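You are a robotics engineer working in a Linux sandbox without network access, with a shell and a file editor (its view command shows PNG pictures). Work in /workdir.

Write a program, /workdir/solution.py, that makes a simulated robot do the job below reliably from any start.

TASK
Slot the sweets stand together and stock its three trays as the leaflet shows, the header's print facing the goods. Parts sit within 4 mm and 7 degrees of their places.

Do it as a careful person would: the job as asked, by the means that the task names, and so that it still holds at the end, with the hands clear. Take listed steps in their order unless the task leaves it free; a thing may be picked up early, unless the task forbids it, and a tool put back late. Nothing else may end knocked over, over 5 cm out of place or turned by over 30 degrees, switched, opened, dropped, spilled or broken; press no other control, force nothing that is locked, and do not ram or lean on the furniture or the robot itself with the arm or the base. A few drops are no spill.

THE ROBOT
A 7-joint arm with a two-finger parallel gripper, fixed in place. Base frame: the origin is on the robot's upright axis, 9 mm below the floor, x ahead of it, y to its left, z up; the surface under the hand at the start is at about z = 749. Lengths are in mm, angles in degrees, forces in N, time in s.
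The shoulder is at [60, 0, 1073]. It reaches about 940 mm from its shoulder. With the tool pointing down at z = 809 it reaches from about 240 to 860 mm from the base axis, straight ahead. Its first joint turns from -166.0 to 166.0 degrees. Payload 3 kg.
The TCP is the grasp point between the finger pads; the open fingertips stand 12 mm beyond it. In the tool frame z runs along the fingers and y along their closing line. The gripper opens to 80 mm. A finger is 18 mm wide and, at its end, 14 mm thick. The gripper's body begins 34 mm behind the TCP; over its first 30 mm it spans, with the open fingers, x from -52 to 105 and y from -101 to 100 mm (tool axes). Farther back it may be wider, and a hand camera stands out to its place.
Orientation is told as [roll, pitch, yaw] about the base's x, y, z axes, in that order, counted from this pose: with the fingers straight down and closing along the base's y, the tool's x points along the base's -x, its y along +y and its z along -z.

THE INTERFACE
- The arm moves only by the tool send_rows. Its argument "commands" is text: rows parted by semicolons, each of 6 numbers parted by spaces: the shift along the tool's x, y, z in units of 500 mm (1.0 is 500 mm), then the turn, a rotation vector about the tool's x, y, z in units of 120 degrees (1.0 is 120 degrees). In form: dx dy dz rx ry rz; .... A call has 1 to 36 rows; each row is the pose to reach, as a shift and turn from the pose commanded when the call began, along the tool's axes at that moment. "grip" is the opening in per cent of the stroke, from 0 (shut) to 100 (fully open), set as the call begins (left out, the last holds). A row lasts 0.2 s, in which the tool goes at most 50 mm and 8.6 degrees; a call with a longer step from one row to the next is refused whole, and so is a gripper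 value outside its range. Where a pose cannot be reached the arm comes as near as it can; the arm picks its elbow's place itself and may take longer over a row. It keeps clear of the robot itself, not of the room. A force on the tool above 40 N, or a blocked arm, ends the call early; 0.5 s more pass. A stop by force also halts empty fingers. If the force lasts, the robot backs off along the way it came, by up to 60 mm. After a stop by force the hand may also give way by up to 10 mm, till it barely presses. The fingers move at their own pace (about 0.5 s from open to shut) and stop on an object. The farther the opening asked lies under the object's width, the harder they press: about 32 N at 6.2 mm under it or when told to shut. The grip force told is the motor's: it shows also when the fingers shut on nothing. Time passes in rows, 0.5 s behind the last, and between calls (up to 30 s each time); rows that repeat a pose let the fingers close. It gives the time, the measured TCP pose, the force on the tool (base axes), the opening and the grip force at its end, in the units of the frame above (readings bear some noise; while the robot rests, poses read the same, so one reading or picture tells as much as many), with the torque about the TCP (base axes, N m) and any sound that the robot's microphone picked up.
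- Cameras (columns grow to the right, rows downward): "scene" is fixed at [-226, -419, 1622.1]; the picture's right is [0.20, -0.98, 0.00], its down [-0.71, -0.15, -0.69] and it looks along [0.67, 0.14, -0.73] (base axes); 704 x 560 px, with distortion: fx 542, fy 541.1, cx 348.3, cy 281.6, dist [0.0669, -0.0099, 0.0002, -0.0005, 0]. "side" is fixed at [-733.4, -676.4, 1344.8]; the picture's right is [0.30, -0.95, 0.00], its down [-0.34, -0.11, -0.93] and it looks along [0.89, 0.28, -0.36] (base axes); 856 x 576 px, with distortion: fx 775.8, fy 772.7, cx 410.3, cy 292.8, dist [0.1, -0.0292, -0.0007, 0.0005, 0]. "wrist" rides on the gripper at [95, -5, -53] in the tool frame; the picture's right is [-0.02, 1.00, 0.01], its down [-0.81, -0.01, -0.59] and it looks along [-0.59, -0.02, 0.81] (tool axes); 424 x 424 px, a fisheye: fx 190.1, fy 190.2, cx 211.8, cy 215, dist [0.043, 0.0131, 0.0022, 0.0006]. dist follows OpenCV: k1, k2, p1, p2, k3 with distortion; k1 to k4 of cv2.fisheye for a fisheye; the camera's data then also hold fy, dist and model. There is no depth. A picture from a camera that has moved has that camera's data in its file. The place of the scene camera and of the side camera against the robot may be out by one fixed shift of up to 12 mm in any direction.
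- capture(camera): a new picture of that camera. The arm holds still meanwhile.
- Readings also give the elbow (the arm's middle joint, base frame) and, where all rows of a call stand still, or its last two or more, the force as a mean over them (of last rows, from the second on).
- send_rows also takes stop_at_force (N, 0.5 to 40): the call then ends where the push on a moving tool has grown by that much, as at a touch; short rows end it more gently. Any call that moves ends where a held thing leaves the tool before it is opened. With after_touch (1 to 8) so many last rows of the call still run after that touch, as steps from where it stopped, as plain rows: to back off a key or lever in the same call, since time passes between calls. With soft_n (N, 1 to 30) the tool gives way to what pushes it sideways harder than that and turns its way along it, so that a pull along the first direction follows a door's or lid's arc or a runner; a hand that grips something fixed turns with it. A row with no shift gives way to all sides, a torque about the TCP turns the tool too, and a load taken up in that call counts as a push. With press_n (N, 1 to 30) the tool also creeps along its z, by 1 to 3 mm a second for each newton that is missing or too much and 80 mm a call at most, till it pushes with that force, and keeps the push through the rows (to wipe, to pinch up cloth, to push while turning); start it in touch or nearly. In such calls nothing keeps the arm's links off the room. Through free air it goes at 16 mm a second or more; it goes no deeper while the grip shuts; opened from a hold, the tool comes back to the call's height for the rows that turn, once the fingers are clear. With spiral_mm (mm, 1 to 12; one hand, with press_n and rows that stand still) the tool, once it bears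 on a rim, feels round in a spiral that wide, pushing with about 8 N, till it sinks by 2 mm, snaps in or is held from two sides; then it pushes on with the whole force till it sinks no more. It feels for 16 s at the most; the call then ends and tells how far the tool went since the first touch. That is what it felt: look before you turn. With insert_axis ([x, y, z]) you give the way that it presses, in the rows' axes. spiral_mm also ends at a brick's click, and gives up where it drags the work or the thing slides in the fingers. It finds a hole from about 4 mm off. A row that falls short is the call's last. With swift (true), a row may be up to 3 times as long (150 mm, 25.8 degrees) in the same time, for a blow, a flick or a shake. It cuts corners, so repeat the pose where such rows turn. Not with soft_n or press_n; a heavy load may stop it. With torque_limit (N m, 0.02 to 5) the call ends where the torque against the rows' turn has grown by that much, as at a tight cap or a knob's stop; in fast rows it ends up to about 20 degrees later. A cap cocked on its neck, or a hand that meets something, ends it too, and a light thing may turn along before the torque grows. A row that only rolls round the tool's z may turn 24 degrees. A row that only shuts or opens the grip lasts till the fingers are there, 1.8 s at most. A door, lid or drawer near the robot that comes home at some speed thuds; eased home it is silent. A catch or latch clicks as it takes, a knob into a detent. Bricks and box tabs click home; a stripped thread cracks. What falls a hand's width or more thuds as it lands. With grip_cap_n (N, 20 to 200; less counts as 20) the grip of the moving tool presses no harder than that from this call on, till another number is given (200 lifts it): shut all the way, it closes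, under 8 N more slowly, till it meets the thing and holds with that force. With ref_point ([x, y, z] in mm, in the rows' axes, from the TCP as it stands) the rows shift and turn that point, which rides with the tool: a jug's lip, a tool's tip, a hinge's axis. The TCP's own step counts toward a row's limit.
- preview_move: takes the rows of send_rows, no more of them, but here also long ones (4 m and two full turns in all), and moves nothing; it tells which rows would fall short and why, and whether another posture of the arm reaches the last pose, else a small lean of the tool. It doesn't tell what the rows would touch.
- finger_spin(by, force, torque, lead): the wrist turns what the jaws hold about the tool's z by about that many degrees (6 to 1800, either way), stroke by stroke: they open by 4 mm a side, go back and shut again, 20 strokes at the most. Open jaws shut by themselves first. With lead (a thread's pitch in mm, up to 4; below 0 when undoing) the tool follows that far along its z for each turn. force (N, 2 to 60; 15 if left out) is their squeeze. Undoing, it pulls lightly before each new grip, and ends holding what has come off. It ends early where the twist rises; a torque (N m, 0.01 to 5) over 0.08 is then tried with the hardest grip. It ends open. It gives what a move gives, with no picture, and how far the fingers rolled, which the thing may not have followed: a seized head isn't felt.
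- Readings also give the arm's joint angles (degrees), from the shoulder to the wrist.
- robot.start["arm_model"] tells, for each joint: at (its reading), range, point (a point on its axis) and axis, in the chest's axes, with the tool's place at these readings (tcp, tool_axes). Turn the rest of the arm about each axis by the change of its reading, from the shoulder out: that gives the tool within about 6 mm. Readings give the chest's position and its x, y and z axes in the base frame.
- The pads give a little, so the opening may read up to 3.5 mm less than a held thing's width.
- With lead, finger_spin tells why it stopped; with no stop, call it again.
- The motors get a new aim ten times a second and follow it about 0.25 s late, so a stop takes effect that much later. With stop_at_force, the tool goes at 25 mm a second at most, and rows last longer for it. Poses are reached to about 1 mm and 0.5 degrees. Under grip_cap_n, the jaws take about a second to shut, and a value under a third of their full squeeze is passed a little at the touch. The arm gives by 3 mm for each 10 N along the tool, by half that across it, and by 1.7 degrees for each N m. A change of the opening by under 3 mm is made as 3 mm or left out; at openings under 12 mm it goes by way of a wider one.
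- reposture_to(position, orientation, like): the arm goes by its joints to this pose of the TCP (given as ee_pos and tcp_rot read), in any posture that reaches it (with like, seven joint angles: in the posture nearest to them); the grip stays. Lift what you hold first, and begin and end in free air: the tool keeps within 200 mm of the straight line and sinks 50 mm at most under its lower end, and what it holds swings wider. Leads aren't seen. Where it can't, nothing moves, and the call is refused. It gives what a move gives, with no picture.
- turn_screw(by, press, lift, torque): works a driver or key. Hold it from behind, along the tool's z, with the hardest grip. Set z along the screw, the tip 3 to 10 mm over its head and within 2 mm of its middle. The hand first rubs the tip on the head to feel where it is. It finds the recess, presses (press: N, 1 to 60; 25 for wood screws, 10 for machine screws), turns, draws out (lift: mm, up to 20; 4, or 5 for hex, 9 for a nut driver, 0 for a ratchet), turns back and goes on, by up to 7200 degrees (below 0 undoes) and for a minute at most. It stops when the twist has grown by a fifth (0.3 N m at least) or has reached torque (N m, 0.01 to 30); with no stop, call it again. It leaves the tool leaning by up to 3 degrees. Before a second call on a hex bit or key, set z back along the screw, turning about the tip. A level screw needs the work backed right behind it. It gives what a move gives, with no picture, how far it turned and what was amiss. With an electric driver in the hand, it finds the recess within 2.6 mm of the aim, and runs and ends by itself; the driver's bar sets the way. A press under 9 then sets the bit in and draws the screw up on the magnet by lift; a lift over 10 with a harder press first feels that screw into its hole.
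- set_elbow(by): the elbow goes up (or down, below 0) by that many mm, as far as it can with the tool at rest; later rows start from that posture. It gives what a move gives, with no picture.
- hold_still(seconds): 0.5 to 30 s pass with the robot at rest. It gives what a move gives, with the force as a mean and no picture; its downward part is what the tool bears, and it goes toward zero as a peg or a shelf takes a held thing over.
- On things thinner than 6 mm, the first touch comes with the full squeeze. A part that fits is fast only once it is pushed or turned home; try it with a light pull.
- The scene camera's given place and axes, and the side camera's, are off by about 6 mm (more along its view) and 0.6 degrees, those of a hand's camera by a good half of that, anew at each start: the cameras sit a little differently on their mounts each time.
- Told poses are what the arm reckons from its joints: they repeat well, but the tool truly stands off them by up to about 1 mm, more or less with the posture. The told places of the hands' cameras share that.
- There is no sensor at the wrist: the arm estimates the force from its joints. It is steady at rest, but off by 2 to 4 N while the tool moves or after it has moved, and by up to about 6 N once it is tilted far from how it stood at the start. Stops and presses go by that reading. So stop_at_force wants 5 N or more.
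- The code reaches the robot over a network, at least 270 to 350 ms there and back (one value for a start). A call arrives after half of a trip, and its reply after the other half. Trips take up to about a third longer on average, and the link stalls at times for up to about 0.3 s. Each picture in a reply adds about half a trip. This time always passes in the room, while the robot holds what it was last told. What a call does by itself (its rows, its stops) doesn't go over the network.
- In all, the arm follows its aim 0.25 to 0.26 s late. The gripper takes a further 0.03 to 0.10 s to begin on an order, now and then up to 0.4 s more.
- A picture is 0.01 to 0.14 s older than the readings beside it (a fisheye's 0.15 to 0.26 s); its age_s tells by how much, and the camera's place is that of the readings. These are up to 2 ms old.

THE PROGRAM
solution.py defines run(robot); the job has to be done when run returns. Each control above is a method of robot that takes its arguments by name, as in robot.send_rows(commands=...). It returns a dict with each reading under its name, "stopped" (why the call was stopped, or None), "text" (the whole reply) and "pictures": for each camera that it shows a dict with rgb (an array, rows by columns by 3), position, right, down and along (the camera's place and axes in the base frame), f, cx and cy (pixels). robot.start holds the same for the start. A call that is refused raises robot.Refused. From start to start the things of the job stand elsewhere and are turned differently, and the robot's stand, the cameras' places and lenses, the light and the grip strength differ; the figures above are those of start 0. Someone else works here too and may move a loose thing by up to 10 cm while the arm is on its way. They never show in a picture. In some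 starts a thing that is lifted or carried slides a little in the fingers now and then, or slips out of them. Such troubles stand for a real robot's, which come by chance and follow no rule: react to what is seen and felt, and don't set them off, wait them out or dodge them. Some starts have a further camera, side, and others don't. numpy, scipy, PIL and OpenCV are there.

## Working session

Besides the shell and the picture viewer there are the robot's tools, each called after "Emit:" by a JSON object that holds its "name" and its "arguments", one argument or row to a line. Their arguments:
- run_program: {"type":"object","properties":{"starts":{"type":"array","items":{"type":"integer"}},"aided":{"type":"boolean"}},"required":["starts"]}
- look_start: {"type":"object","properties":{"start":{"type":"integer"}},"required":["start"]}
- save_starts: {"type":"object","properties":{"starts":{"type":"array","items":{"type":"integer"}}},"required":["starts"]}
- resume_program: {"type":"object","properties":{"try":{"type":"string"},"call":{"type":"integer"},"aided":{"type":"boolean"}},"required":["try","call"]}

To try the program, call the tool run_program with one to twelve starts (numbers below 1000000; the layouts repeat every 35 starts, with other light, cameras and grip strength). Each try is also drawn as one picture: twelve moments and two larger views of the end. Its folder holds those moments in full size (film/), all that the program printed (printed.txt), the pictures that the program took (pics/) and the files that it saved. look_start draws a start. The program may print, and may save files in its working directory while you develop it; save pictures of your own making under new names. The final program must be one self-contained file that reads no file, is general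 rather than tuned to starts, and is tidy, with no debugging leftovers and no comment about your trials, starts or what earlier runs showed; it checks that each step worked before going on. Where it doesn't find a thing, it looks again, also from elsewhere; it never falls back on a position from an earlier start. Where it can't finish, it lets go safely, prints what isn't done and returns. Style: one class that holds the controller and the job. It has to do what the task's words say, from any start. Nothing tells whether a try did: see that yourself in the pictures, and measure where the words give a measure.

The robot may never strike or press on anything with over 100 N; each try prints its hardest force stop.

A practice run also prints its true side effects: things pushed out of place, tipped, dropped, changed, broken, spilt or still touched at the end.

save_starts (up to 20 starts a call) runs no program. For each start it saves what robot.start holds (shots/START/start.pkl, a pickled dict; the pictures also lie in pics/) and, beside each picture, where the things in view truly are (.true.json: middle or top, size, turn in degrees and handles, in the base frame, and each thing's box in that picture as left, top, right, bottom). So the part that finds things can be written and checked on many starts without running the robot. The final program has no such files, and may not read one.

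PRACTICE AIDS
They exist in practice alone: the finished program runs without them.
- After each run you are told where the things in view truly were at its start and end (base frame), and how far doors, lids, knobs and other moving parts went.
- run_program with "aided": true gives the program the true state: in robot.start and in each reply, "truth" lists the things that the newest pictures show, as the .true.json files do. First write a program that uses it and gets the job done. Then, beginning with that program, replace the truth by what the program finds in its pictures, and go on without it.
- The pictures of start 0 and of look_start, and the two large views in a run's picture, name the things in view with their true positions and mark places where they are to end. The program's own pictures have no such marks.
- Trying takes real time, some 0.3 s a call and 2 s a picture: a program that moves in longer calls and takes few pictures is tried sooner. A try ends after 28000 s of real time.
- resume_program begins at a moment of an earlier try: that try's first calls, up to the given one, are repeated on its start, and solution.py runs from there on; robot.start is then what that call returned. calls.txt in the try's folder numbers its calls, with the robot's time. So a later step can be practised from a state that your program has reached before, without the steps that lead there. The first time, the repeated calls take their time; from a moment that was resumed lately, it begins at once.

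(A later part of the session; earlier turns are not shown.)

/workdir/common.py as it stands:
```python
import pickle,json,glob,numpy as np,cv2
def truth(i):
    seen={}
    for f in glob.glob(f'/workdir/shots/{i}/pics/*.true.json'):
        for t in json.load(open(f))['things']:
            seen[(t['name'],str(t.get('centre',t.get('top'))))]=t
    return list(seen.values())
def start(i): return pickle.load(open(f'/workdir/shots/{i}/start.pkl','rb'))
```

View /workdir/v/a.png

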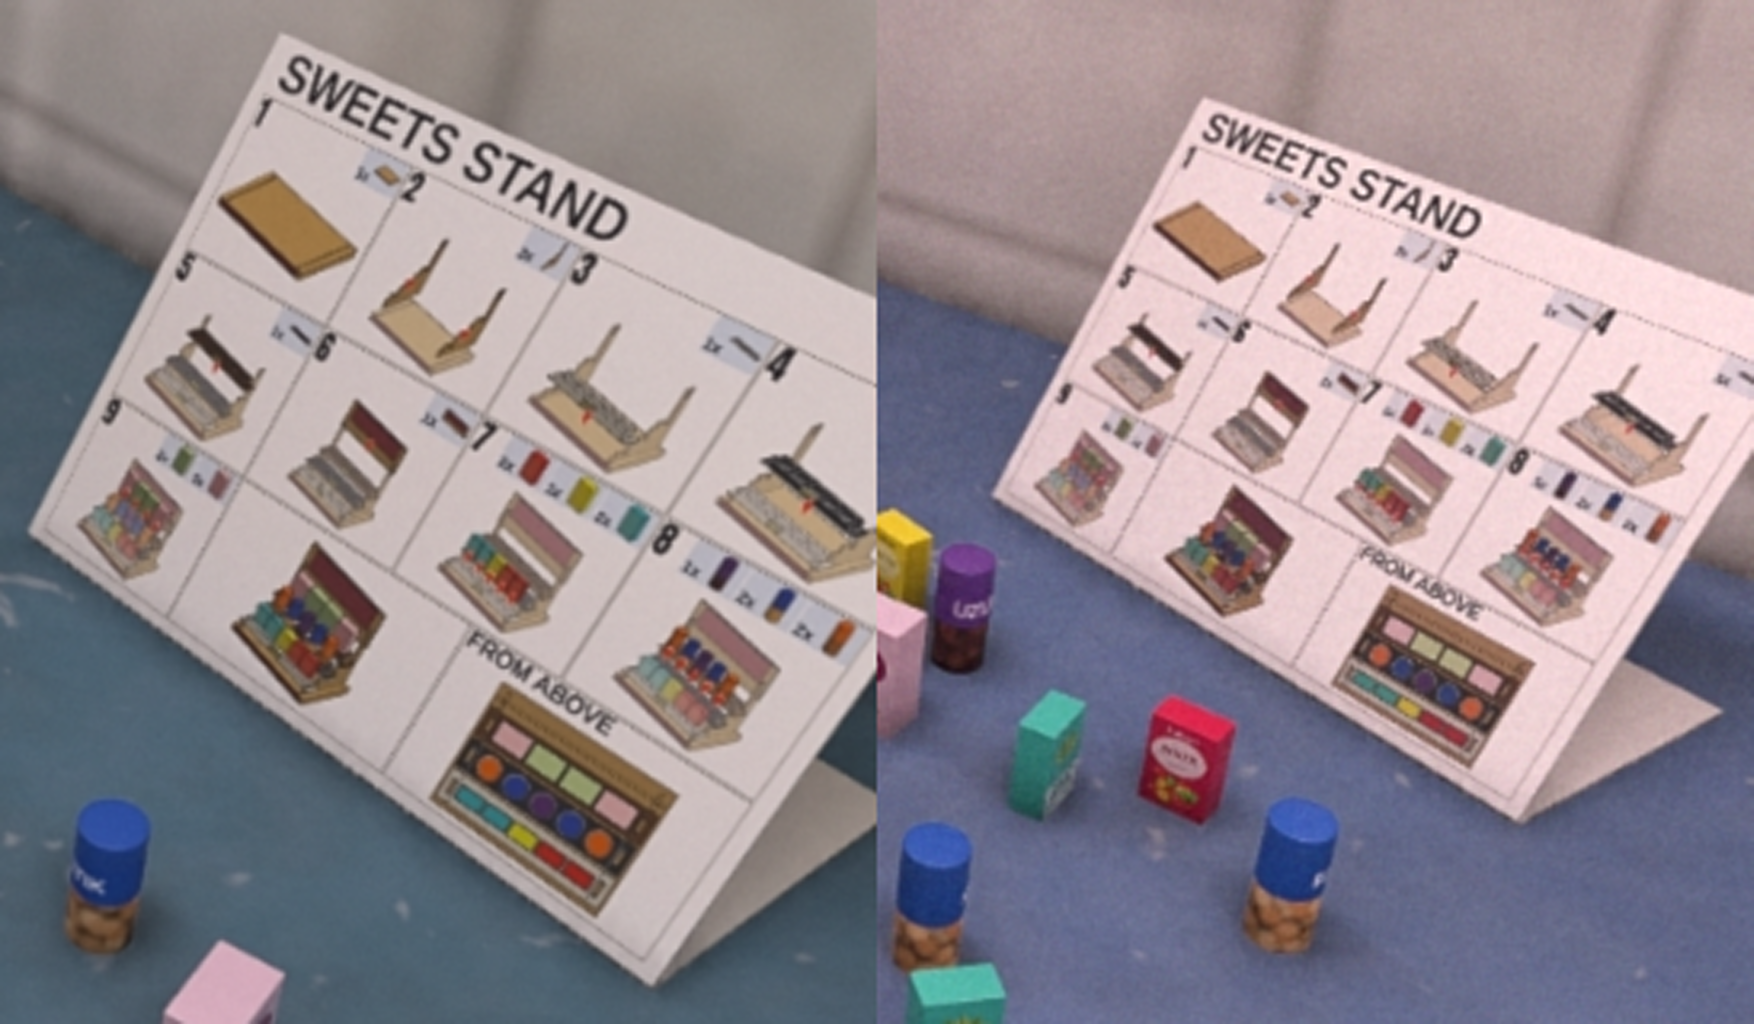

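```bash
cd /workdir; cat >> common.py <<'E'
def project(c,P):
    P=np.asarray(P,float); d=P-np.asarray(c['position']); x=d@np.asarray(c['right']); y=d@np.asarray(c['down']); z=d@np.asarray(c['along'])
    k=c['dist']
    if c['model']=='fisheye':
        r=np.hypot(x,y)+1e-12; th=np.arctan2(r,z); t2=th*th
        s=th*(1+t2*(k[0]+t2*(k[1]+t2*(k[2]+t2*k[3]))))/r; u,v=x*s,y*s
    else:
        a,b=x/z,y/z; r2=a*a+b*b; g=1+r2*(k[0]+r2*(k[1]+r2*k[4]))
        u=a*g+2*k[2]*a*b+k[3]*(r2+2*a*a); v=b*g+k[2]*(r2+2*b*b)+2*k[3]*a*b
    return np.stack([c['f']*u+c['cx'],c['fy']*v+c['cy']],-1)
def tile(ims,n):
    ims=list(ims)
    while len(ims)%n: ims.append(np.zeros_like(ims[0]))
    return np.vstack([np.hstack(ims[i:i+n]) for i in range(0,len(ims),n)])
E
python3 - <<'E'
from common import *
out=[]
for i in range(35):
    T=truth(i);s=start(i)
    sb=[t for t in T if 'board' in t['name']][0]
    for cam in ['side','scene']:
        c=s['pictures'][cam]; d=np.linalg.norm(c['position']-sb['centre']); sc=c['f']/d
        uv=project(c,sb['centre'])
        n=np.array([np.cos(np.radians(sb['yaw'])),np.sin(np.radians(sb['yaw'])),0]); 
        cs=abs(n@(c['position']-sb['centre']))/d
        w=int(160*sc)
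        im=cv2.getRectSubPix(c['rgb'],(2*w,2*w),tuple(map(float,uv)))
        im=cv2.resize(im,(440,440),interpolation=cv2.INTER_CUBIC)[...,::-1].copy()
        cv2.putText(im,f'{i}{cam}',(5,20),0,.6,(255,255,255),1)
        out.append((sc*cs**.7+(1 if i in(32,33) else 0),im))
out.sort(key=lambda x:-x[0])
cv2.imwrite('v/a.png',tile([o[1] for o in out[:12]],4))
E
```

```text
(no output)
```

View /workdir/v/a.png

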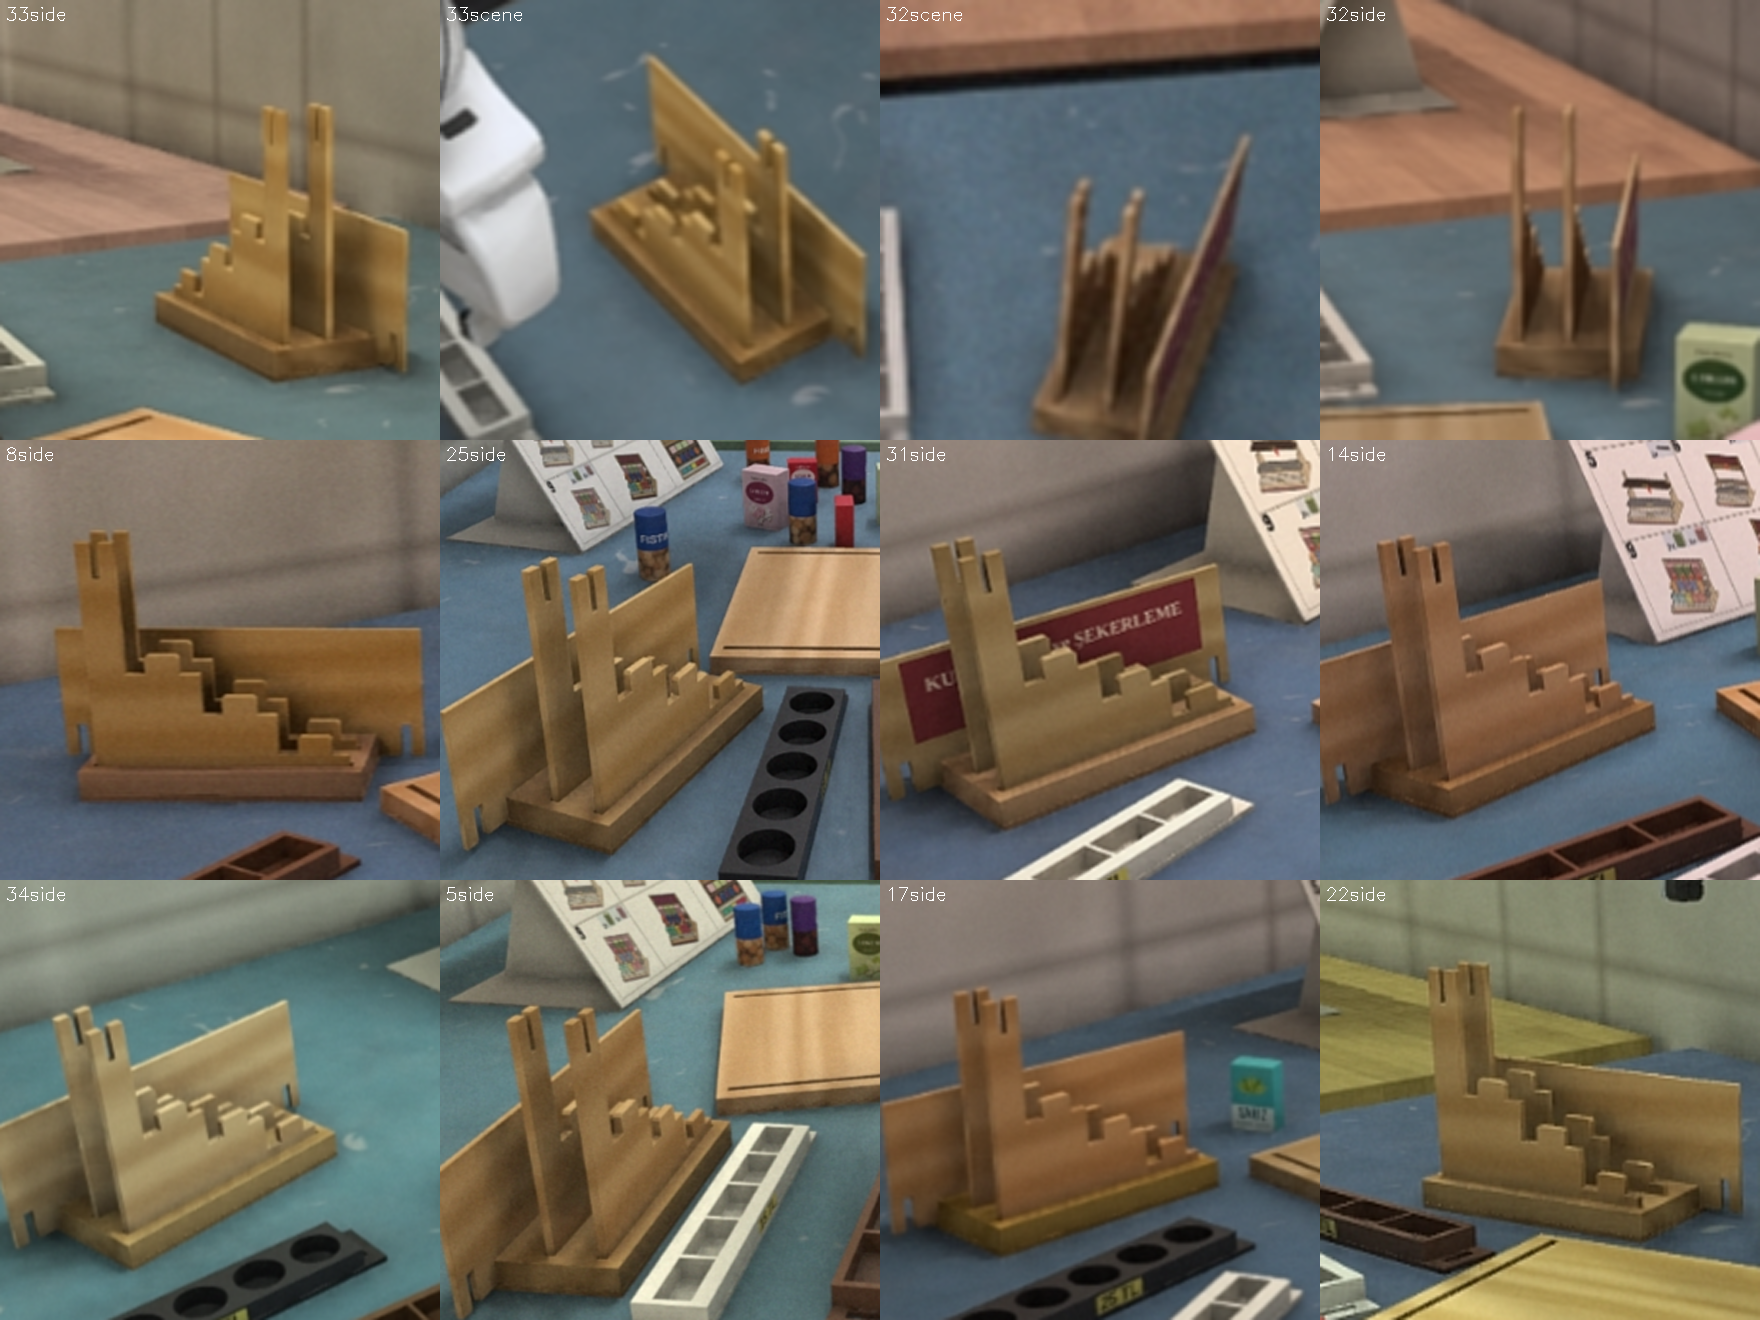

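```bash
cd /workdir; cat > solution.py <<'E'
import numpy as np, time, os, sys, pickle
from scipy.spatial.transform import Rotation as Rot
R0=np.diag([-1.,1,-1])
def rz(a): return Rot.from_euler('z',a,degrees=True).as_matrix()
def ori(yaw,pitch=0): return rz(yaw)@Rot.from_euler('y',pitch,degrees=True).as_matrix()@R0
class C:
    def __init__(s,r):
        s.r=r; s.last=r.start; s.p,s.R=s.pose(); s.log=[]
    def pose(s):
        return np.array(s.last['ee_pos'],float),Rot.from_euler('xyz',s.last['tcp_rot'],degrees=True).as_matrix()@R0
    def go(s,p,R,**k):
        p=np.array(p,float)
        d=s.R.T@(p-s.p); w=Rot.from_matrix(s.R.T@R).as_rotvec(degrees=True)
        n=max(1,int(np.ceil(max(np.linalg.norm(d)/45,np.linalg.norm(w)/8))))
        rows=[np.r_[d/500,w/120]*(i+1)/n for i in range(n)]
        t=time.time()
        s.last=s.r.send_rows(commands=';'.join(' '.join('%.5f'%v for v in r) for r in rows),**k)
        s.p,s.R=p,R
        q,Q=s.pose()
        print('go',n,'err',np.round(q-p,1),np.round(Rot.from_matrix(Q@R.T).as_rotvec(degrees=True),2),s.last['stopped'],s.last['joint angles'],s.last['ft_force'],'t',s.last['t'],'real %.1f'%(time.time()-t),list(s.last.get('pictures',{})))
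    def snap(s):
        t=time.time()
        r=s.r.capture(camera='wrist'); s.log.append(r)
        print('  snap',r.get('ee_pos'),s.last['ee_pos'],r.get('t'),'real %.1f'%(time.time()-t))
def run(robot):
    print(os.getcwd(),sys.path,os.path.exists('/workdir/common.py'),os.cpu_count())
    c=C(robot)
    T=robot.start['truth']; print(type(T),len(T))
    if isinstance(T,dict): T=T['things']
    tr=[t for t in T if 'tray' in t['name']]; sb=[t for t in T if 'board' in t['name']]
    z=tr[0]['foot_top_z'][0]
    c.go([450,0,z+330],ori(0)); print(c.last['text']); print({k:v for k,v in c.last.items() if k not in('pictures','truth','text')}); c.snap(); print(c.log[-1]['text'])
    print(robot.preview_move(commands='-1 0 0 0 0 0; 0 0 0 0 0 1.5')['text'])
    def view(P,yaw,dist,pitch=0):
        R=ori(yaw,pitch); ax=R@np.array([-0.35,0,0.937]); cam=np.array(P)-ax*dist
        c.go(cam-R@np.array([92,-4,-52]),R); c.snap()
    base=np.array([500,20,z+10])
    for yaw in [0,-90,0,90,180]: view(base,yaw,290)
    for t in tr:
        y=(t['yaw']+90)%180
        y=y-180 if y>110 else y
        view(t['centre'],y,300); view(t['centre'],y,170); 
        a=np.array([np.cos(np.radians(t['yaw'])),np.sin(np.radians(t['yaw'])),0])
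        if 'brown' not in t['name']:
            view(t['centre']+a*90,y,110); view(t['centre']-a*90,y,110)
        view(t['centre'],y,300)
    P=np.array(sb[0]['centre']); y=sb[0]['yaw']
    for dy in [0,-50,-90,0,50,90,135,180]: view(P,y+dy,210)
    pickle.dump(c.log,open('log.pkl','wb'))
E
```

```text
(no output)
```

Emit:
{"name": "run_program", "arguments": {
  "starts": [2],
  "aided": true
}}

```text
start 2: the program ran to its end; ended at 65 s after 55 calls; force stops 0; side effects: none; picture: runs/003_start2/film.png
truly, at the start (base frame, mm): side board middle [615.0, 308.0, 825.0], turned -14.0 degrees; side board middle [647.0, 300.0, 825.0], turned -14.0 degrees; white stand tray middle [451.0, 300.0, 746.0], turned -111.0 degrees; mint gum pack middle [458.0, -384.0, 764.0], turned 22.0 degrees; mint gum pack middle [538.0, -435.0, 764.0], turned -41.0 degrees; lemon drop pack middle [356.0, 120.0, 764.0], turned 132.0 degrees; cherry drop pack middle [476.0, -285.0, 764.0], turned -66.0 degrees; cherry drop pack middle [261.0, -304.0, 764.0], turned -15.0 degrees; black stand tray middle [373.0, 376.0, 746.0], turned -108.0 degrees; hazelnut tube middle [205.0, -454.0, 772.0], turned 29.0 degrees; peanut tube middle [341.0, -216.0, 772.0], turned 153.0 degrees; raisin tube middle [296.0, -77.0, 772.0], turned 155.0 degrees; peanut tube middle [277.0, -210.0, 772.0], turned 41.0 degrees; hazelnut tube middle [532.0, -282.0, 772.0], turned 158.0 degrees; brown stand tray middle [542.0, 263.0, 746.0], turned -97.0 degrees; rose delight pack middle [404.0, -537.0, 771.0], turned -137.0 degrees
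truly, at the end (base frame, mm): side board middle [615.0, 308.0, 825.0], turned -14.0 degrees; side board middle [647.0, 300.0, 825.0], turned -14.0 degrees; white stand tray middle [451.0, 300.0, 746.0], turned -111.0 degrees; mint gum pack middle [458.0, -384.0, 764.0], turned 22.0 degrees; mint gum pack middle [538.0, -435.0, 764.0], turned -41.0 degrees; lemon drop pack middle [356.0, 120.0, 764.0], turned 132.0 degrees; cherry drop pack middle [476.0, -285.0, 764.0], turned -66.0 degrees; cherry drop pack middle [261.0, -304.0, 764.0], turned -15.0 degrees; black stand tray middle [373.0, 376.0, 746.0], turned -108.0 degrees; hazelnut tube middle [205.0, -454.0, 772.0], turned 29.0 degrees; peanut tube middle [341.0, -216.0, 772.0], turned 153.0 degrees; raisin tube middle [296.0, -77.0, 772.0], turned 155.0 degrees; peanut tube middle [277.0, -210.0, 772.0], turned 41.0 degrees; hazelnut tube middle [532.0, -282.0, 772.0], turned 158.0 degrees; brown stand tray middle [542.0, 263.0, 746.0], turned -97.0 degrees; rose delight pack middle [404.0, -537.0, 771.0], turned -137.0 degrees
54.7, -91.9, 137.4, -65.5, 64.2, -208.9] [-1.7, -1.8, 0.1] t 39.1 real 0.8 []
  snap None [424.3, 295.4, 905.6] None real 0.6
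go 5 err [-46.7 -59.3 108. ] [ -0.2   -0.52 -50.2 ] None [125.1, -54.7, -59.1, 137.9, -45.4, 81.8, -202.2] [0.5, -0.6, 0.4] t 41.4 real 1.0 []
  snap None [315.2, 324.5, 1083.1] None real 0.6
go 5 err [-199.1 -108.5  110.5] [ -0.43  -0.46 -52.5 ] None [119.5, -98.8, -50.2, 147.8, -59.3, 118.4, -208.7] [-1.5, -0.6, -0.5] t 43.7 real 0.9 []
  snap None [330.5, 160.1, 1085.6] None real 0.7
go 3 err [-244.2 -102.8  229.1] [ -0.63  -0.58 -52.4 ] None [119.3, -98.9, -50.6, 148.1, -59.6, 118.3, -208.7] [-0.8, -1.6, 0.2] t 45.3 real 0.6 []
  snap None [330.5, 160.2, 1082.4] None real 0.8
go 3 err [-222.1  -67.5  228.2] [ -0.63  -0.58 -52.4 ] None [129.9, -82.1, -40.0, 131.8, -46.4, 119.1, -203.7] [-0.4, -2.2, 0.9] t 47.2 real 0.7 []
  snap None [307.5, 201.1, 1203.3] None real 0.6
go 3 err [-232.3 -166.3  228.3] [ -0.57  -0.19 -52.7 ] None [128.1, -89.5, -41.8, 124.8, -57.0, 128.0, -208.8] [-0.6, -1.3, 0.0] t 49.1 real 0.8 []
  snap None [401.6, 141.1, 1198.1] None real 0.6
go 7 err [-240.7 -154.8  229.3] [ -0.73  -0.62 -52.7 ] None [117.5, -81.2, -43.5, 128.1, -50.8, 118.9, -163.9] [-0.6, -1.8, 0.5] t 51.9 real 1.2 []
  snap None [386.0, 138.3, 1199.1] None real 0.9
go 6 err [-238.9 -143.5  228.7] [ -0.7  -0.5 -52.8] None [109.5, -73.6, -43.8, 130.3, -45.4, 110.9, -128.0] [-0.6, -1.5, -0.2] t 54.4 real 1.0 []
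  snap None [375.5, 145.6, 1198.5] None real 0.7
go 12 err [-232.1 -166.3  229.1] [ -0.41  -0.33 -52.3 ] None [127.9, -89.3, -41.8, 124.8, -57.1, 127.7, -209.3] [-1.1, -2.5, -0.2] t 58.2 real 1.5 []
  snap None [401.8, 141.1, 1198.9] None real 0.9
go 7 err [-225.6 -177.9  229.4] [ -0.62  -0.79 -94.8 ] None [141.2, -98.7, -35.6, 122.6, -62.1, 140.2, -208.8] [-0.7, -2.0, 0.7] t 59.9 real 0.7 []
  snap None [402.0, 144.2, 1199.2] None real 0.6
go 6 err [-214.5 -182.1  230.6] [  -0.33   -1.21 -134.8 ] None [141.3, -98.5, -35.6, 122.5, -62.0, 140.2, -208.7] [-0.4, -1.0, 1.2] t 61.4 real 0.6 []
  snap None [401.1, 144.8, 1200.4] None real 0.6
go 6 err [-200.8 -177.   230.5] [ 1.200e-01 -1.390e+00 -1.793e+02] None [141.4, -98.5, -35.6, 122.5, -62.0, 140.3, -209.1] [-1.2, -1.2, 0.4] t 63.0 real 0.6 []
  snap None [401.2, 144.8, 1200.3] None real 0.6
go 6 err [-195.6 -163.2  231.5] [ -0.36   1.68 136.18] None [142.4, -98.7, -35.2, 122.0, -61.8, 141.2, -208.8] [0.1, -1.2, 1.0] t 64.5 real 0.7 []
  snap None [400.5, 145.4, 1201.3] None real 0.6
```

```bash
cd /workdir; ls runs/003_start2 runs/003_start2/pics | head -30; head -70 runs/003_start2/printed.txt | cut -c1-400; head -5 runs/003_start2/calls.txt | cut -c1-300
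```

```text
runs/003_start2:
calls.txt
film
film.png
log.pkl
pics
printed.txt
solution.py

runs/003_start2/pics:
000_scene.json
000_scene.png
000_side.json
000_side.png
000_wrist.json
000_wrist.png
002_wrist.json
002_wrist.png
005_wrist.json
005_wrist.png
008_wrist.json
008_wrist.png
010_wrist.json
010_wrist.png
013_wrist.json
013_wrist.png
015_wrist.json
015_wrist.png
018_wrist.json
018_wrist.png
<class 'list'> 16
go 4 err [-0.7 -0.6 -0.6] [-0.  -0.2 -0.1] None [16.8, -28.7, -15.8, 147.3, -8.7, 60.6, 7.1] [-0.9, -0.5, -0.3] t 1.5 real 0.8 []
t: 1.5
ee_pos: [449.3, -0.6, 1065.4]
tcp_rot: [0.0, -0.2, -0.1]
ft_force: [-0.9, -0.5, -0.3]
ft_torque: [0.11, -0.13, 0.13]
width: 79.9
finger_force: 0.1
joint angles: [16.8, -28.7, -15.8, 147.3, -8.7, 60.6, 7.1]
elbow: [-12.0, -44.9, 1387.9]
joints allow a turn about the tool's z of: [170.0, -260.0]
chest position: [0.1, 0.1, 1073.0]
chest axes: [[1.0, 0.0, 0.0], [0.0, 1.0, 0.0], [0.0, 0.0, 1.0]]
{'stopped': None, 't': 1.5, 'ee_pos': [449.3, -0.6, 1065.4], 'tcp_rot': [0.0, -0.2, -0.1], 'ft_force': [-0.9, -0.5, -0.3], 'ft_torque': [0.11, -0.13, 0.13], 'width': 79.9, 'finger_force': 0.1, 'joint angles': [16.8, -28.7, -15.8, 147.3, -8.7, 60.6, 7.1], 'elbow': [-12.0, -44.9, 1387.9], "joints allow a turn about the tool's z of": [170.0, -260.0], 'chest position': [0.1, 0.1, 1073.0], 'chest axes'
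  snap None [449.3, -0.6, 1065.4] None real 0.7
taken
would fall short: row 1, 2 (row 1: the arm is stretched; short by 111.0 mm and 0.0 degrees; another posture of the arm reaches the last pose)
go 3 err [0.2 0.1 0.6] [ 0.   0.1 -0.1] None [19.4, -11.1, -16.4, 147.8, -4.6, 43.1, 6.7] [-0.2, -0.9, 1.3] t 3.8 real 0.7 []
  snap None [490.7, 24.1, 966.3] None real 0.7
go 12 err [ 0.1  0.3 -0.1] [-0.2  0.2 -0. ] None [10.4, -8.4, -6.6, 145.3, -1.6, 43.2, 95.1] [0.3, -2.9, 1.6] t 7.5 real 1.5 []
  snap None [504.1, 29.8, 965.6] None real 0.9
go 12 err [ 0.1  0.3 -0.2] [0.2 0.1 0.3] None [20.2, -11.2, -17.3, 148.0, -4.5, 42.9, 6.2] [1.5, -1.2, 1.0] t 11.2 real 1.5 []
  snap None [490.6, 24.3, 965.5] None real 0.7
go 12 err [-0.2 -0.4 -0.6] [0.  0.  0.1] None [27.5, -11.0, -26.5, 147.1, -7.2, 43.0, -83.5] [0.1, -0.7, 0.3] t 14.9 real 1.6 []
  snap None [495.8, 10.1, 965.1] None real 0.9
go 12 err [-0.1  0.   0.3] [0.1 0.  0.2] None [39.3, -9.7, -37.6, 144.5, -8.5, 43.5, -171.9] [0.3, -0.3, -0.1] t 18.7 real 1.5 []
  snap None [509.4, 16.0, 966.0] None real 0.7
go 20 err [ 19.4 -88.3  -2.8] [ -0.07  -0.07 -49.4 ] None [125.7, -98.9, -72.5, 135.7, -83.8, 108.6, -208.6] [-0.1, -0.4, 0.1] t 23.1 real 2.0 []
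  snap None [459.7, 220.1, 972.3] None real 1.0
go 3 err [-22.5 -74.8 109.7] [ -0.08  -0.22 -49.9 ] None [124.8, -99.0, -73.8, 136.3, -84.7, 107.7, -208.6] [1.0, -1.1, 1.9] t 24.6 real 0.6 []
  snap None [460.3, 217.3, 963.0] None real 0.6
go 3 err [-88.4 -32.8 109.8] [ -0.    -0.29 -49.9 ] None [105.4, -90.3, -82.6, 155.0, -83.7, 93.4, -208.6] [-0.9, -1.1, 0.0] t 26.5 real 0.8 []
  snap None [381.7, 167.7, 906.9] None real 0.6
go 5 err [-119.8 -187.   109.8] [ -0.52  -0.5  -50.3 ] None [112.3, -98.6, -82.4, 148.4, -88.3, 102.0, -208.4] [-0.6, -1.8, 0.2] t 28.2 real 0.7 []
  snap None [414.8, 181.6, 906.9] None real 0.8
go 5 err [-132.5  -91.6  108.9] [ -0.3   -0.43 -50.3 ] None [118.0, -81.8, -52.6, 148.1, -53.5, 101.8, -196.1] [-0.6, -2.0, 0.3] t 30.6 real 0.9 []
  snap None [307.8, 216.8, 1084.0] None real 0.6
go 3 err [-46.4 -58.3 107.7] [ -0.5   -0.38 -50.1 ] None [136.2, -70.4, -61.3, 135.9, -56.0, 94.9, -193.5] [-0.3, -1.0, 0.5] t 32.5 real 0.8 []
  snap None [315.5, 325.5, 1082.8] None real 0.7
go 3 err [-72.7 -88.2 108.4] [ -0.28  -0.3  -50.1 ] None [126.5, -76.5, -75.0, 148.4, -70.4, 86.5, -195.9] [-1.6, -0.1, 2.1] t 34.4 real 0.7 []
  snap None [332.4, 281.6, 961.7] None real 0.8
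go 3 err [-140.9  -50.2  109. ] [ -0.13  -0.44 -50.2 ] None [107.9, -58.7, -73.0, 167.4, -66.7, 63.5, -197.3] [-1.0, -1.2, 1.0] t 37.0 real 1.0 []
  snap None [256.4, 227.5, 906.1] None real 0.7
go 4 err [ -28.6 -153.5  108.5] [ -0.51  -0.09 -50.1 ] None [132.0, -54.7, -91.9, 137.4, -65.5, 64.2, -208.9] [-1.7, -1.8, 0.1] t 39.1 real 0.8 []
  snap None [424.3, 295.4, 905.6] None real 0.6
go 5 err [-46.7 -59.3 108. ] [ -0.2   -0.52 -50.2 ] None [125.1, -54.7, -59.1, 137.9, -45.4, 81.8, -202.2] [0.5, -0.6, 0.4] t 41.4 real 1.0 []
  snap None [315.2, 324.5, 1083.1] None real 0.6
go 5 err [-199.1 -108.5  110.5] [ -0.43  -0.46 -52.5 ] None [119.5, -98.8, -50.2, 147.8, -59.3, 118.4, -208.7] [-1.5, -0.6, -0.5] t 43.7 real 0.9 []
  snap None [330.5, 160.1, 1085.6] None real 0.7
go 3 err [-244.2 -102.8  229.1] [ -0.63  -0.58 -52.4 ] None [119.3, -98.9, -50.6, 148.1, -59.6, 118.3, -208.7] [-0.8, -1.6, 0.2] t 45.3 real 0.6 []
  snap None [330.5, 160.2, 1082.4] None real 0.8
go 3 err [-222.1  -67.5  228.2] [ -0.63  -0.58 -52.4 ] None [129.9, -82.1, -40.0, 131.8, -46.4, 119.1, -203.7] [-0.4, -2.2, 0.9] t 47.2 real 0.7 []
  snap None [307.5, 201.1, 1203.3] None real 0.6
go 3 err [-232.3 -166.3  228.3] [ -0.57  -0.19 -52.7 ] None [128.1, -89.5, -41.8, 124.8, -57.0, 128.0, -208.8] [-0.6, -1.3, 0.0] t 49.1 real 0.8 []
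  snap None [401.6, 141.1, 1198.1] None real 0.6
go 7 err [-240.7 -154.8  229.3] [ -0.73  -0.62 -52.7 ] None [117.5, -81.2, -43.5, 128.1, -50.8, 118.9, -163.9] [-0.6, -1.8, 0.5] t 51.9 real 1.2 []
  snap None [386.0, 138.3, 1199.1] None real 0.9
go 6 err [-238.9 -143.5  228.7] [ -0.7  -0.5 -52.8] None [109.5, -73.6, -43.8, 130.3, -45.4, 110.9, -128.0] [-0.6, -1.5, -0.2] t 54.4 real 1.0 []
  snap None [375.5, 145.6, 1198.5] None real 0.7
go 12 err [-232.1 -166.3  229.1] [ -0.41  -0.33 -52.3 ] None [127.9, -89.3, -41.8, 124.8, -57.1, 127.7, -209.3] [-1.1, -2.5, -0.2] t 58.2 real 1.5 []
  snap None [401.8, 141.1, 1198.9] None real 0.9
go 7 err [-225.6 -177.9  229.4] [ -0.62  -0.79 -94.8 ] None [141.2, -98.7, -35.6, 122.6, -62.1, 140.2, -208.8] [-0.7, -2.0, 0.7] t 59.9 real 0.7 []
  snap None [402.0, 144.2, 1199.2] None real 0.6
go 6 err [-214.5 -182.1  230.6] [  -0.33   -1.21 -134.8 ] None [141.3, -98.5, -35.6, 122.5, -62.0, 140.2, -208.7] [-0.4, -1.0, 1.2] t 61.4 real 0.6 []
  snap None [401.1, 144.8, 1200.4] None real 0.6
go 6 err [-200.8 -177.   230.5] [ 1.200e-01 -1.390e+00 -1.793e+02] None [141.4, -98.5, -35.6, 122.5, -62.0, 140.3, -209.1] [-1.2, -1.2, 0.4] t 63.0 real 0.6 []
  snap None [401.2, 144.8, 1200.3] None real 0.6
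go 6 err [-195.6 -163.2  231.5] [ -0.36   1.68 136.18] None [142.4, -98.7, -35.2, 122.0, -61.8, 141.2, -208.8] [0.1, -1.2, 1.0] t 64.5 real 0.7 []
1 1.5 s send_rows
2 1.8 s capture
3 2.3 s preview_move
4 3.8 s send_rows
5 4.1 s capture
```

```bash
cd /workdir; head -1 runs/003_start2/printed.txt | rev | cut -c1-40 | rev; cat > solution.py <<'E'
import numpy as np, time, os, sys, pickle
from scipy.spatial.transform import Rotation as Rot
R0=np.diag([-1.,1,-1])
def rz(a): return Rot.from_euler('z',a,degrees=True).as_matrix()
def ori(yaw,pitch=0): return rz(yaw)@Rot.from_euler('y',pitch,degrees=True).as_matrix()@R0
class C:
    def __init__(s,r):
        s.r=r; s.last=r.start; s.p,s.R=s.pose(); s.log=[]; s.yaw=0; s.pitch=0
    def pose(s):
        return np.array(s.last['ee_pos'],float),Rot.from_euler('xyz',s.last['tcp_rot'],degrees=True).as_matrix()@R0
    def go(s,p,yaw,pitch=0,**k):
        p=np.array(p,float); az=np.degrees(np.arctan2(p[1],p[0]-60))
        yaw=(yaw-az+135)%360-135+az
        n=max(1,int(np.ceil(max(np.linalg.norm(p-s.p)/45,np.hypot(yaw-s.yaw,pitch-s.pitch)/8.4))))
        rows=[]
        for i in range(n):
            f=(i+1)/n; R=ori(s.yaw+f*(yaw-s.yaw),s.pitch+f*(pitch-s.pitch))
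            rows.append(np.r_[s.R.T@(p-s.p)*f/500,Rot.from_matrix(s.R.T@R).as_rotvec(degrees=True)/120])
        s.last=s.r.send_rows(commands=';'.join(' '.join('%.5f'%v for v in r) for r in rows),**k)
        s.p,s.R,s.yaw,s.pitch=p,R,yaw,pitch
        q,Q=s.pose()
        if np.linalg.norm(q-p)>4: s.p,s.R=q,Q; print(s.last['text'])
        print('go',n,'err',np.round(q-p,1),np.round(Rot.from_matrix(Q@R.T).as_rotvec(degrees=True),2),s.last['stopped'],s.last['joint angles'],s.last['ft_force'])
    def snap(s):
        s.r.hold_still(seconds=0.5)
        r=s.r.capture(camera='wrist'); s.log.append((s.last,r))
def run(robot):
    c=C(robot)
    T=robot.start['truth']
    tr=[t for t in T if 'tray' in t['name']]; sb=[t for t in T if 'board' in t['name']]
    z=tr[0]['foot_top_z'][0]
    c.go([450,0,z+330],0)
    def view(P,yaw,dist,pitch=0):
        R=ori(yaw,pitch); ax=R@np.array([-0.45,0,0.893]); cam=np.array(P)-ax*dist
        c.go(cam-R@np.array([92,-4,-52]),yaw,pitch); c.snap()
    base=np.array([500,20,z+10])
    for yaw in [0,-90,90,180]: view(base,yaw,220)
    view(base,0,330)
    for t in tr:
        y=(t['yaw']+90)%180
        y=y-180 if y>110 else y
        if 'brown' in t['name']:
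            view(t['centre'],y+180,330); view(t['centre'],y+180,250,-20);view(t['centre'],y+90,330); view(t['centre'],y+90,260); view(t['centre'],y,330);continue
        view(t['centre'],y,330); view(t['centre'],y,170); 
        a=np.array([np.cos(np.radians(t['yaw'])),np.sin(np.radians(t['yaw'])),0])
        view(t['centre']+a*90,y,125); view(t['centre']-a*90,y,110)
        view(t['centre'],y,260); view(t['centre'],y+180,260);view(t['centre'],y+180,150);view(t['centre']-a*90,y+180,110)
        view(t['centre'],y+180,330)
    P=np.array(sb[0]['centre']); y=sb[0]['yaw']
    for dy in [0,-40,-75,50,90,135,180,215]: view(P,y+dy,215)
    view(P,y,260); view(P,y,200,-35); view(P,y,200,-48); view(P,y,260)
    pickle.dump(c.log,open('log.pkl','wb'))
E
```

```text
bash: rev: command not found
bash: rev: command not found
```

Emit:
{"name": "run_program", "arguments": {
  "starts": [2],
  "aided": true
}}

```text
start 2: the program ran to its end; ended at 175 s after 121 calls; force stops 0; side effects: none; picture: runs/004_start2/film.png
truly, at the start (base frame, mm): side board middle [615.0, 308.0, 825.0], turned -14.0 degrees; side board middle [647.0, 300.0, 825.0], turned -14.0 degrees; white stand tray middle [451.0, 300.0, 746.0], turned -111.0 degrees; mint gum pack middle [458.0, -384.0, 764.0], turned 22.0 degrees; mint gum pack middle [538.0, -435.0, 764.0], turned -41.0 degrees; lemon drop pack middle [356.0, 120.0, 764.0], turned 132.0 degrees; cherry drop pack middle [476.0, -285.0, 764.0], turned -66.0 degrees; cherry drop pack middle [261.0, -304.0, 764.0], turned -15.0 degrees; black stand tray middle [373.0, 376.0, 746.0], turned -108.0 degrees; hazelnut tube middle [205.0, -454.0, 772.0], turned 29.0 degrees; peanut tube middle [341.0, -216.0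, 772.0], turned 153.0 degrees; raisin tube middle [296.0, -77.0, 772.0], turned 155.0 degrees; peanut tube middle [277.0, -210.0, 772.0], turned 41.0 degrees; hazelnut tube middle [532.0, -282.0, 772.0], turned 158.0 degrees; brown stand tray middle [542.0, 263.0, 746.0], turned -97.0 degrees; rose delight pack middle [404.0, -537.0, 771.0], turned -137.0 degrees
truly, at the end (base frame, mm): side board middle [615.0, 308.0, 825.0], turned -14.0 degrees; side board middle [647.0, 300.0, 825.0], turned -14.0 degrees; white stand tray middle [451.0, 300.0, 746.0], turned -111.0 degrees; mint gum pack middle [458.0, -384.0, 764.0], turned 22.0 degrees; mint gum pack middle [538.0, -435.0, 764.0], turned -41.0 degrees; lemon drop pack middle [356.0, 120.0, 764.0], turned 132.0 degrees; cherry drop pack middle [476.0, -285.0, 764.0], turned -66.0 degrees; cherry drop pack middle [261.0, -304.0, 764.0], turned -15.0 degrees; black stand tray middle [373.0, 376.0, 746.0], turned -108.0 degrees; hazelnut tube middle [205.0, -454.0, 772.0], turned 29.0 degrees; peanut tube middle [341.0, -216.0, 772.0], turned 153.0 degrees; raisin tube middle [296.0, -77.0, 772.0], turned 155.0 degrees; peanut tube middle [277.0, -210.0, 772.0], turned 41.0 degrees; hazelnut tube middle [532.0, -282.0, 772.0], turned 158.0 degrees; brown stand tray middle [542.0, 263.0, 746.0], turned -97.0 degrees; rose delight pack middle [404.0, -537.0, 771.0], turned -137.0 degrees
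-0.2 -0.5 -0.3] [ 0.16 -0.16  0.1 ] None [-2.2, 3.9, 55.1, 140.0, -5.2, 37.7, 74.9] [0.0, 0.0, -0.5]
go 22 err [-0.1 -0.3  0.2] [-0.13 -0.06  0.1 ] None [-28.1, 16.0, 74.9, 136.7, -23.7, 41.7, -97.8] [-0.9, -0.6, -0.1]
go 3 err [-0.6 -0.3  0.1] [-0.22 -0.03 -0.1 ] None [-4.1, 26.5, 51.9, 139.0, -43.0, 31.3, -78.7] [-0.8, -1.1, 0.4]
go 3 err [-0.6  0.7  0.1] [-0.29  0.09 -0.1 ] None [12.6, 40.8, 43.2, 121.0, -47.7, 37.4, -72.6] [-0.8, -0.6, -0.8]
go 6 err [-0.8  0.6  0. ] [-0.03 -0.1  -0.1 ] None [-47.3, 11.5, 92.6, 131.9, -15.3, 49.6, -106.6] [-0.8, -0.8, 1.3]
go 5 err [-0.1  0.3  0.2] [ 0.14  0.29 -0.  ] None [-34.7, 28.1, 65.7, 112.9, -29.9, 58.7, -127.9] [-0.2, -2.1, 1.0]
go 3 err [-0.7  0.3  0.7] [0.21 0.18 0.03] None [-22.8, 48.1, 55.3, 95.2, -27.4, 74.1, -133.2] [0.3, -2.4, 0.5]
go 11 err [-0.5  0.4  0.4] [-0.12 -0.19 -0.3 ] None [-37.4, 0.4, 61.3, 131.3, -0.7, 48.3, -58.4] [-0.9, -0.2, 1.1]
go 2 err [-0.3 -0.2  0. ] [-0.21 -0.07  0.  ] None [-28.6, 16.2, 55.6, 129.8, -20.2, 42.6, -42.1] [-0.3, -1.2, 1.2]
go 11 err [-0.1 -0.2  0.5] [-0.11 -0.09 -0.  ] None [-20.0, -1.6, 52.7, 132.7, 1.5, 48.2, 38.6] [-1.6, -1.7, 0.3]
go 3 err [0.  0.8 0. ] [-0.07  0.12 -0.1 ] None [-10.2, 28.5, 44.8, 105.1, -23.8, 56.4, 58.8] [-0.6, -1.3, 1.3]
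go 5 err [-0.2  0.1  1. ] [-0.08 -0.06 -0.3 ] None [-4.9, 26.8, 38.6, 104.5, -20.0, 55.6, 96.5] [0.7, -0.7, 0.1]
go 5 err [-0.3  0.5  0.8] [-0.1 -0.  -0.1] None [27.4, 22.0, 2.1, 104.5, -1.2, 53.5, 119.1] [-0.4, -1.5, 1.4]
go 15 err [-0.1  0.2  0.6] [-0.08 -0.06  0.2 ] None [11.7, 21.3, 19.3, 107.2, -8.8, 52.9, -1.2] [-0.9, -0.8, 1.6]
go 5 err [ 0.   0.2 -0.2] [-0.1   0.02  0.1 ] None [6.4, 22.0, 24.7, 107.3, -11.4, 53.1, -39.7] [-0.9, -0.3, 1.0]
go 6 err [-0.4 -0.3  0.3] [0.17 0.1  0.4 ] None [0.1, 23.5, 31.3, 106.7, -14.5, 53.8, -83.4] [-0.5, -1.6, 2.4]
go 6 err [-0.  0.  0.] [-0.05  0.22  0.1 ] None [-5.5, 26.3, 37.9, 105.0, -19.2, 55.4, -125.5] [-1.4, -1.4, -0.2]
go 5 err [-0.5 -0.4 -0.4] [-0.26  0.12  0.  ] None [-9.7, 28.8, 43.4, 104.1, -23.5, 56.7, -157.6] [-1.0, -0.9, 0.6]
go 26 err [-0.3  0.1  0.2] [ 0.02  0.1  -0.  ] None [17.6, 16.3, 14.3, 107.5, -4.7, 56.9, 48.0] [-1.7, -1.8, 0.6]
go 5 err [-0.4  0.1 -0.2] [ 0.08 -0.02  0.06] None [34.1, 13.5, 2.3, 128.0, -63.8, 29.9, 104.8] [0.0, 0.5, 1.1]
go 2 err [ 0.  -0.5  0.3] [ 0.09  0.08 -0.23] None [113.8, 46.1, -72.3, 138.0, -14.1, 4.7, 84.7] [-1.4, 1.4, 0.8]
go 6 err [-0.4  0.3  0. ] [ 0.05  0.19 -0.1 ] None [67.8, 20.3, -40.5, 107.1, 15.5, 58.4, 34.8] [-0.9, -0.7, -0.9]
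```

```bash
cd /workdir; head -20 runs/004_start2/printed.txt; python3 - <<'E'
from common import *
L=pickle.load(open('runs/004_start2/log.pkl','rb'))
ims=[]
for i,(a,b) in enumerate(L):
    im=b['pictures']['wrist']['rgb'][:380,:,::-1].copy(); cv2.putText(im,str(i),(3,20),0,.7,(255,255,255),2); ims.append(im)
print(len(L), set(t['name'] for a,b in L for t in b['truth']))
cv2.imwrite('v/a.png',tile([ims[i] for i in [0,2,4,6,7,11,14,15,19,22,25,26,28,30,33,37]],4))
seen={}
for a,b in L:
    for t in b['truth']: seen[t['name']]=t
for t in seen.values(): print(t)
E
```

```text
go 4 err [-0.2 -0.3 -0.6] [-0.  -0.2 -0.1] None [16.8, -28.6, -15.8, 147.2, -8.6, 60.6, 7.1] [-0.9, -0.7, -0.3]
go 5 err [ 0.1 -0.4 -0.5] [-0.   0.1 -0. ] None [20.1, 0.1, -17.0, 149.9, 0.1, 30.1, 3.1] [-0.9, -0.9, 2.0]
go 11 err [-0.1  0.1 -0.2] [ 0.1 -0.1 -0.2] None [20.0, 1.6, -16.4, 148.1, 1.0, 30.3, 93.0] [-0.8, -1.9, 0.2]
go 22 err [-0.2  0.3  0.3] [ 0.  -0.2  0.2] None [14.7, 0.2, -13.0, 149.7, 0.2, 29.9, -88.6] [-0.9, -1.5, 0.1]
go 11 err [-0.7  0.  -0.2] [-0.   0.1  0.1] None [12.7, 1.9, -10.5, 147.6, 0.7, 30.6, -178.5] [-0.8, -2.3, 0.0]
go 22 err [0. 0. 0.] [-0.2 -0.2 -0.1] None [1.9, -22.0, 1.8, 154.9, 0.6, 46.8, 3.2] [-0.1, -1.6, -0.1]
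go 7 err [-0.5  0.5  0.2] [-0.02  0.22  0.1 ] None [13.5, -7.9, 30.1, 139.6, 5.5, 47.6, 60.4] [-0.6, -2.3, 0.8]
go 4 err [-0.7 -0.4 -0.2] [0.04 0.09 0.1 ] None [11.8, 17.2, 23.0, 136.4, -14.0, 28.4, 67.1] [-1.2, -3.1, 0.9]
go 3 err [-0.7 -0.5 -0.5] [ 0.19 -0.07  0.1 ] None [6.4, 16.7, 18.2, 147.0, -16.8, 17.7, 60.7] [0.9, -1.9, 1.3]
go 5 err [-0.3  0.6 -0. ] [-0.13 -0.06  0.1 ] None [20.6, 35.4, 17.6, 115.7, -19.6, 31.8, 72.9] [0.8, -1.6, 0.0]
go 4 err [-0.5 -0.1 -0.2] [ 0.12 -0.26  0.1 ] None [12.9, 2.4, 27.3, 140.2, -1.8, 37.4, 62.6] [0.2, -2.3, -1.0]
go 22 err [-0.   0.4  0.3] [-0.19  0.07  0.1 ] None [3.0, 6.0, 31.7, 135.9, -5.1, 39.3, -120.6] [-1.8, -0.8, 1.8]
go 3 err [-0.9  0.1  0.2] [-0.19  0.07 -0.1 ] None [9.9, 17.4, 27.2, 141.1, -19.4, 24.7, -105.1] [-0.6, -1.3, 1.0]
go 3 err [0.2 0.2 0.3] [-0.37  0.14 -0.2 ] None [20.8, 31.4, 23.2, 124.9, -25.6, 28.6, -95.0] [0.1, -2.4, 2.1]
go 6 err [0.1 0.2 0.1] [ 0.22  0.02 -0.  ] None [-0.4, 1.6, 32.4, 129.9, -0.9, 48.6, -126.4] [-0.2, -2.0, -0.4]
go 22 err [-0.3 -0.4  0.1] [ 0.03 -0.22 -0.2 ] None [1.8, -10.6, 54.7, 138.7, 11.4, 47.9, 66.6] [-0.7, -1.9, 0.5]
go 4 err [-0.3  0.2 -0. ] [ 0.06 -0.13  0.1 ] None [4.0, 21.0, 41.9, 136.6, -28.1, 30.5, 86.6] [-0.7, -1.2, 1.5]
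go 3 err [-0.5 -0.2 -0.3] [ 0.19 -0.06  0.1 ] None [-0.4, 18.3, 35.5, 148.8, -33.4, 19.1, 83.5] [1.2, -1.9, 0.3]
go 5 err [-0.5 -0.3 -0.4] [-0.16  0.16  0.  ] None [17.5, 39.2, 31.6, 115.1, -34.9, 35.5, 90.7] [-1.8, -1.7, 1.0]
go 4 err [-0.2 -0.5 -0.3] [ 0.16 -0.16  0.1 ] None [-2.2, 3.9, 55.1, 140.0, -5.2, 37.7, 74.9] [0.0, 0.0, -0.5]
40 {'rose delight pack', 'white stand tray', 'mint gum pack', 'cherry drop pack', 'side board', 'black stand tray', 'raisin tube', 'brown stand tray', 'peanut tube', 'lemon drop pack', 'hazelnut tube'}
{'name': 'side board', 'centre': [647.0, 300.0, 825.0], 'size': [6.0, 168.0, 168.0], 'yaw': -14.0, 'tilt': 0, 'foot_top_z': [741.0, 909.0]}
{'name': 'white stand tray', 'centre': [451.0, 300.0, 746.0], 'size': [253.0, 45.0, 20.0], 'yaw': -111.0, 'tilt': 0, 'foot_top_z': [736.0, 756.0]}
{'name': 'mint gum pack', 'centre': [538.0, -435.0, 764.0], 'size': [37.0, 21.0, 56.0], 'yaw': -41.0, 'tilt': 0, 'foot_top_z': [736.0, 792.0]}
{'name': 'lemon drop pack', 'centre': [356.0, 120.0, 764.0], 'size': [37.0, 21.0, 56.0], 'yaw': 132.0, 'tilt': 0, 'foot_top_z': [736.0, 792.0]}
{'name': 'cherry drop pack', 'centre': [261.0, -304.0, 764.0], 'size': [37.0, 21.0, 56.0], 'yaw': -15.0, 'tilt': 0, 'foot_top_z': [736.0, 792.0]}
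{'name': 'black stand tray', 'centre': [373.0, 376.0, 746.0], 'size': [253.0, 45.0, 20.0], 'yaw': -108.0, 'tilt': 0, 'foot_top_z': [736.0, 756.0]}
{'name': 'hazelnut tube', 'centre': [532.0, -282.0, 772.0], 'size': [32.0, 32.0, 71.0], 'yaw': 158.0, 'tilt': 0, 'foot_top_z': [736.0, 807.0]}
{'name': 'peanut tube', 'centre': [277.0, -210.0, 772.0], 'size': [32.0, 32.0, 71.0], 'yaw': 41.0, 'tilt': 0, 'foot_top_z': [736.0, 807.0]}
{'name': 'raisin tube', 'centre': [296.0, -77.0, 772.0], 'size': [32.0, 32.0, 71.0], 'yaw': 155.0, 'tilt': 0, 'foot_top_z': [736.0, 807.0]}
{'name': 'brown stand tray', 'centre': [542.0, 263.0, 746.0], 'size': [253.0, 45.0, 20.0], 'yaw': -97.0, 'tilt': 0, 'foot_top_z': [736.0, 756.0]}
{'name': 'rose delight pack', 'centre': [404.0, -537.0, 771.0], 'size': [48.0, 30.0, 70.0], 'yaw': -137.0, 'tilt': 0, 'foot_top_z': [736.0, 806.0]}
```

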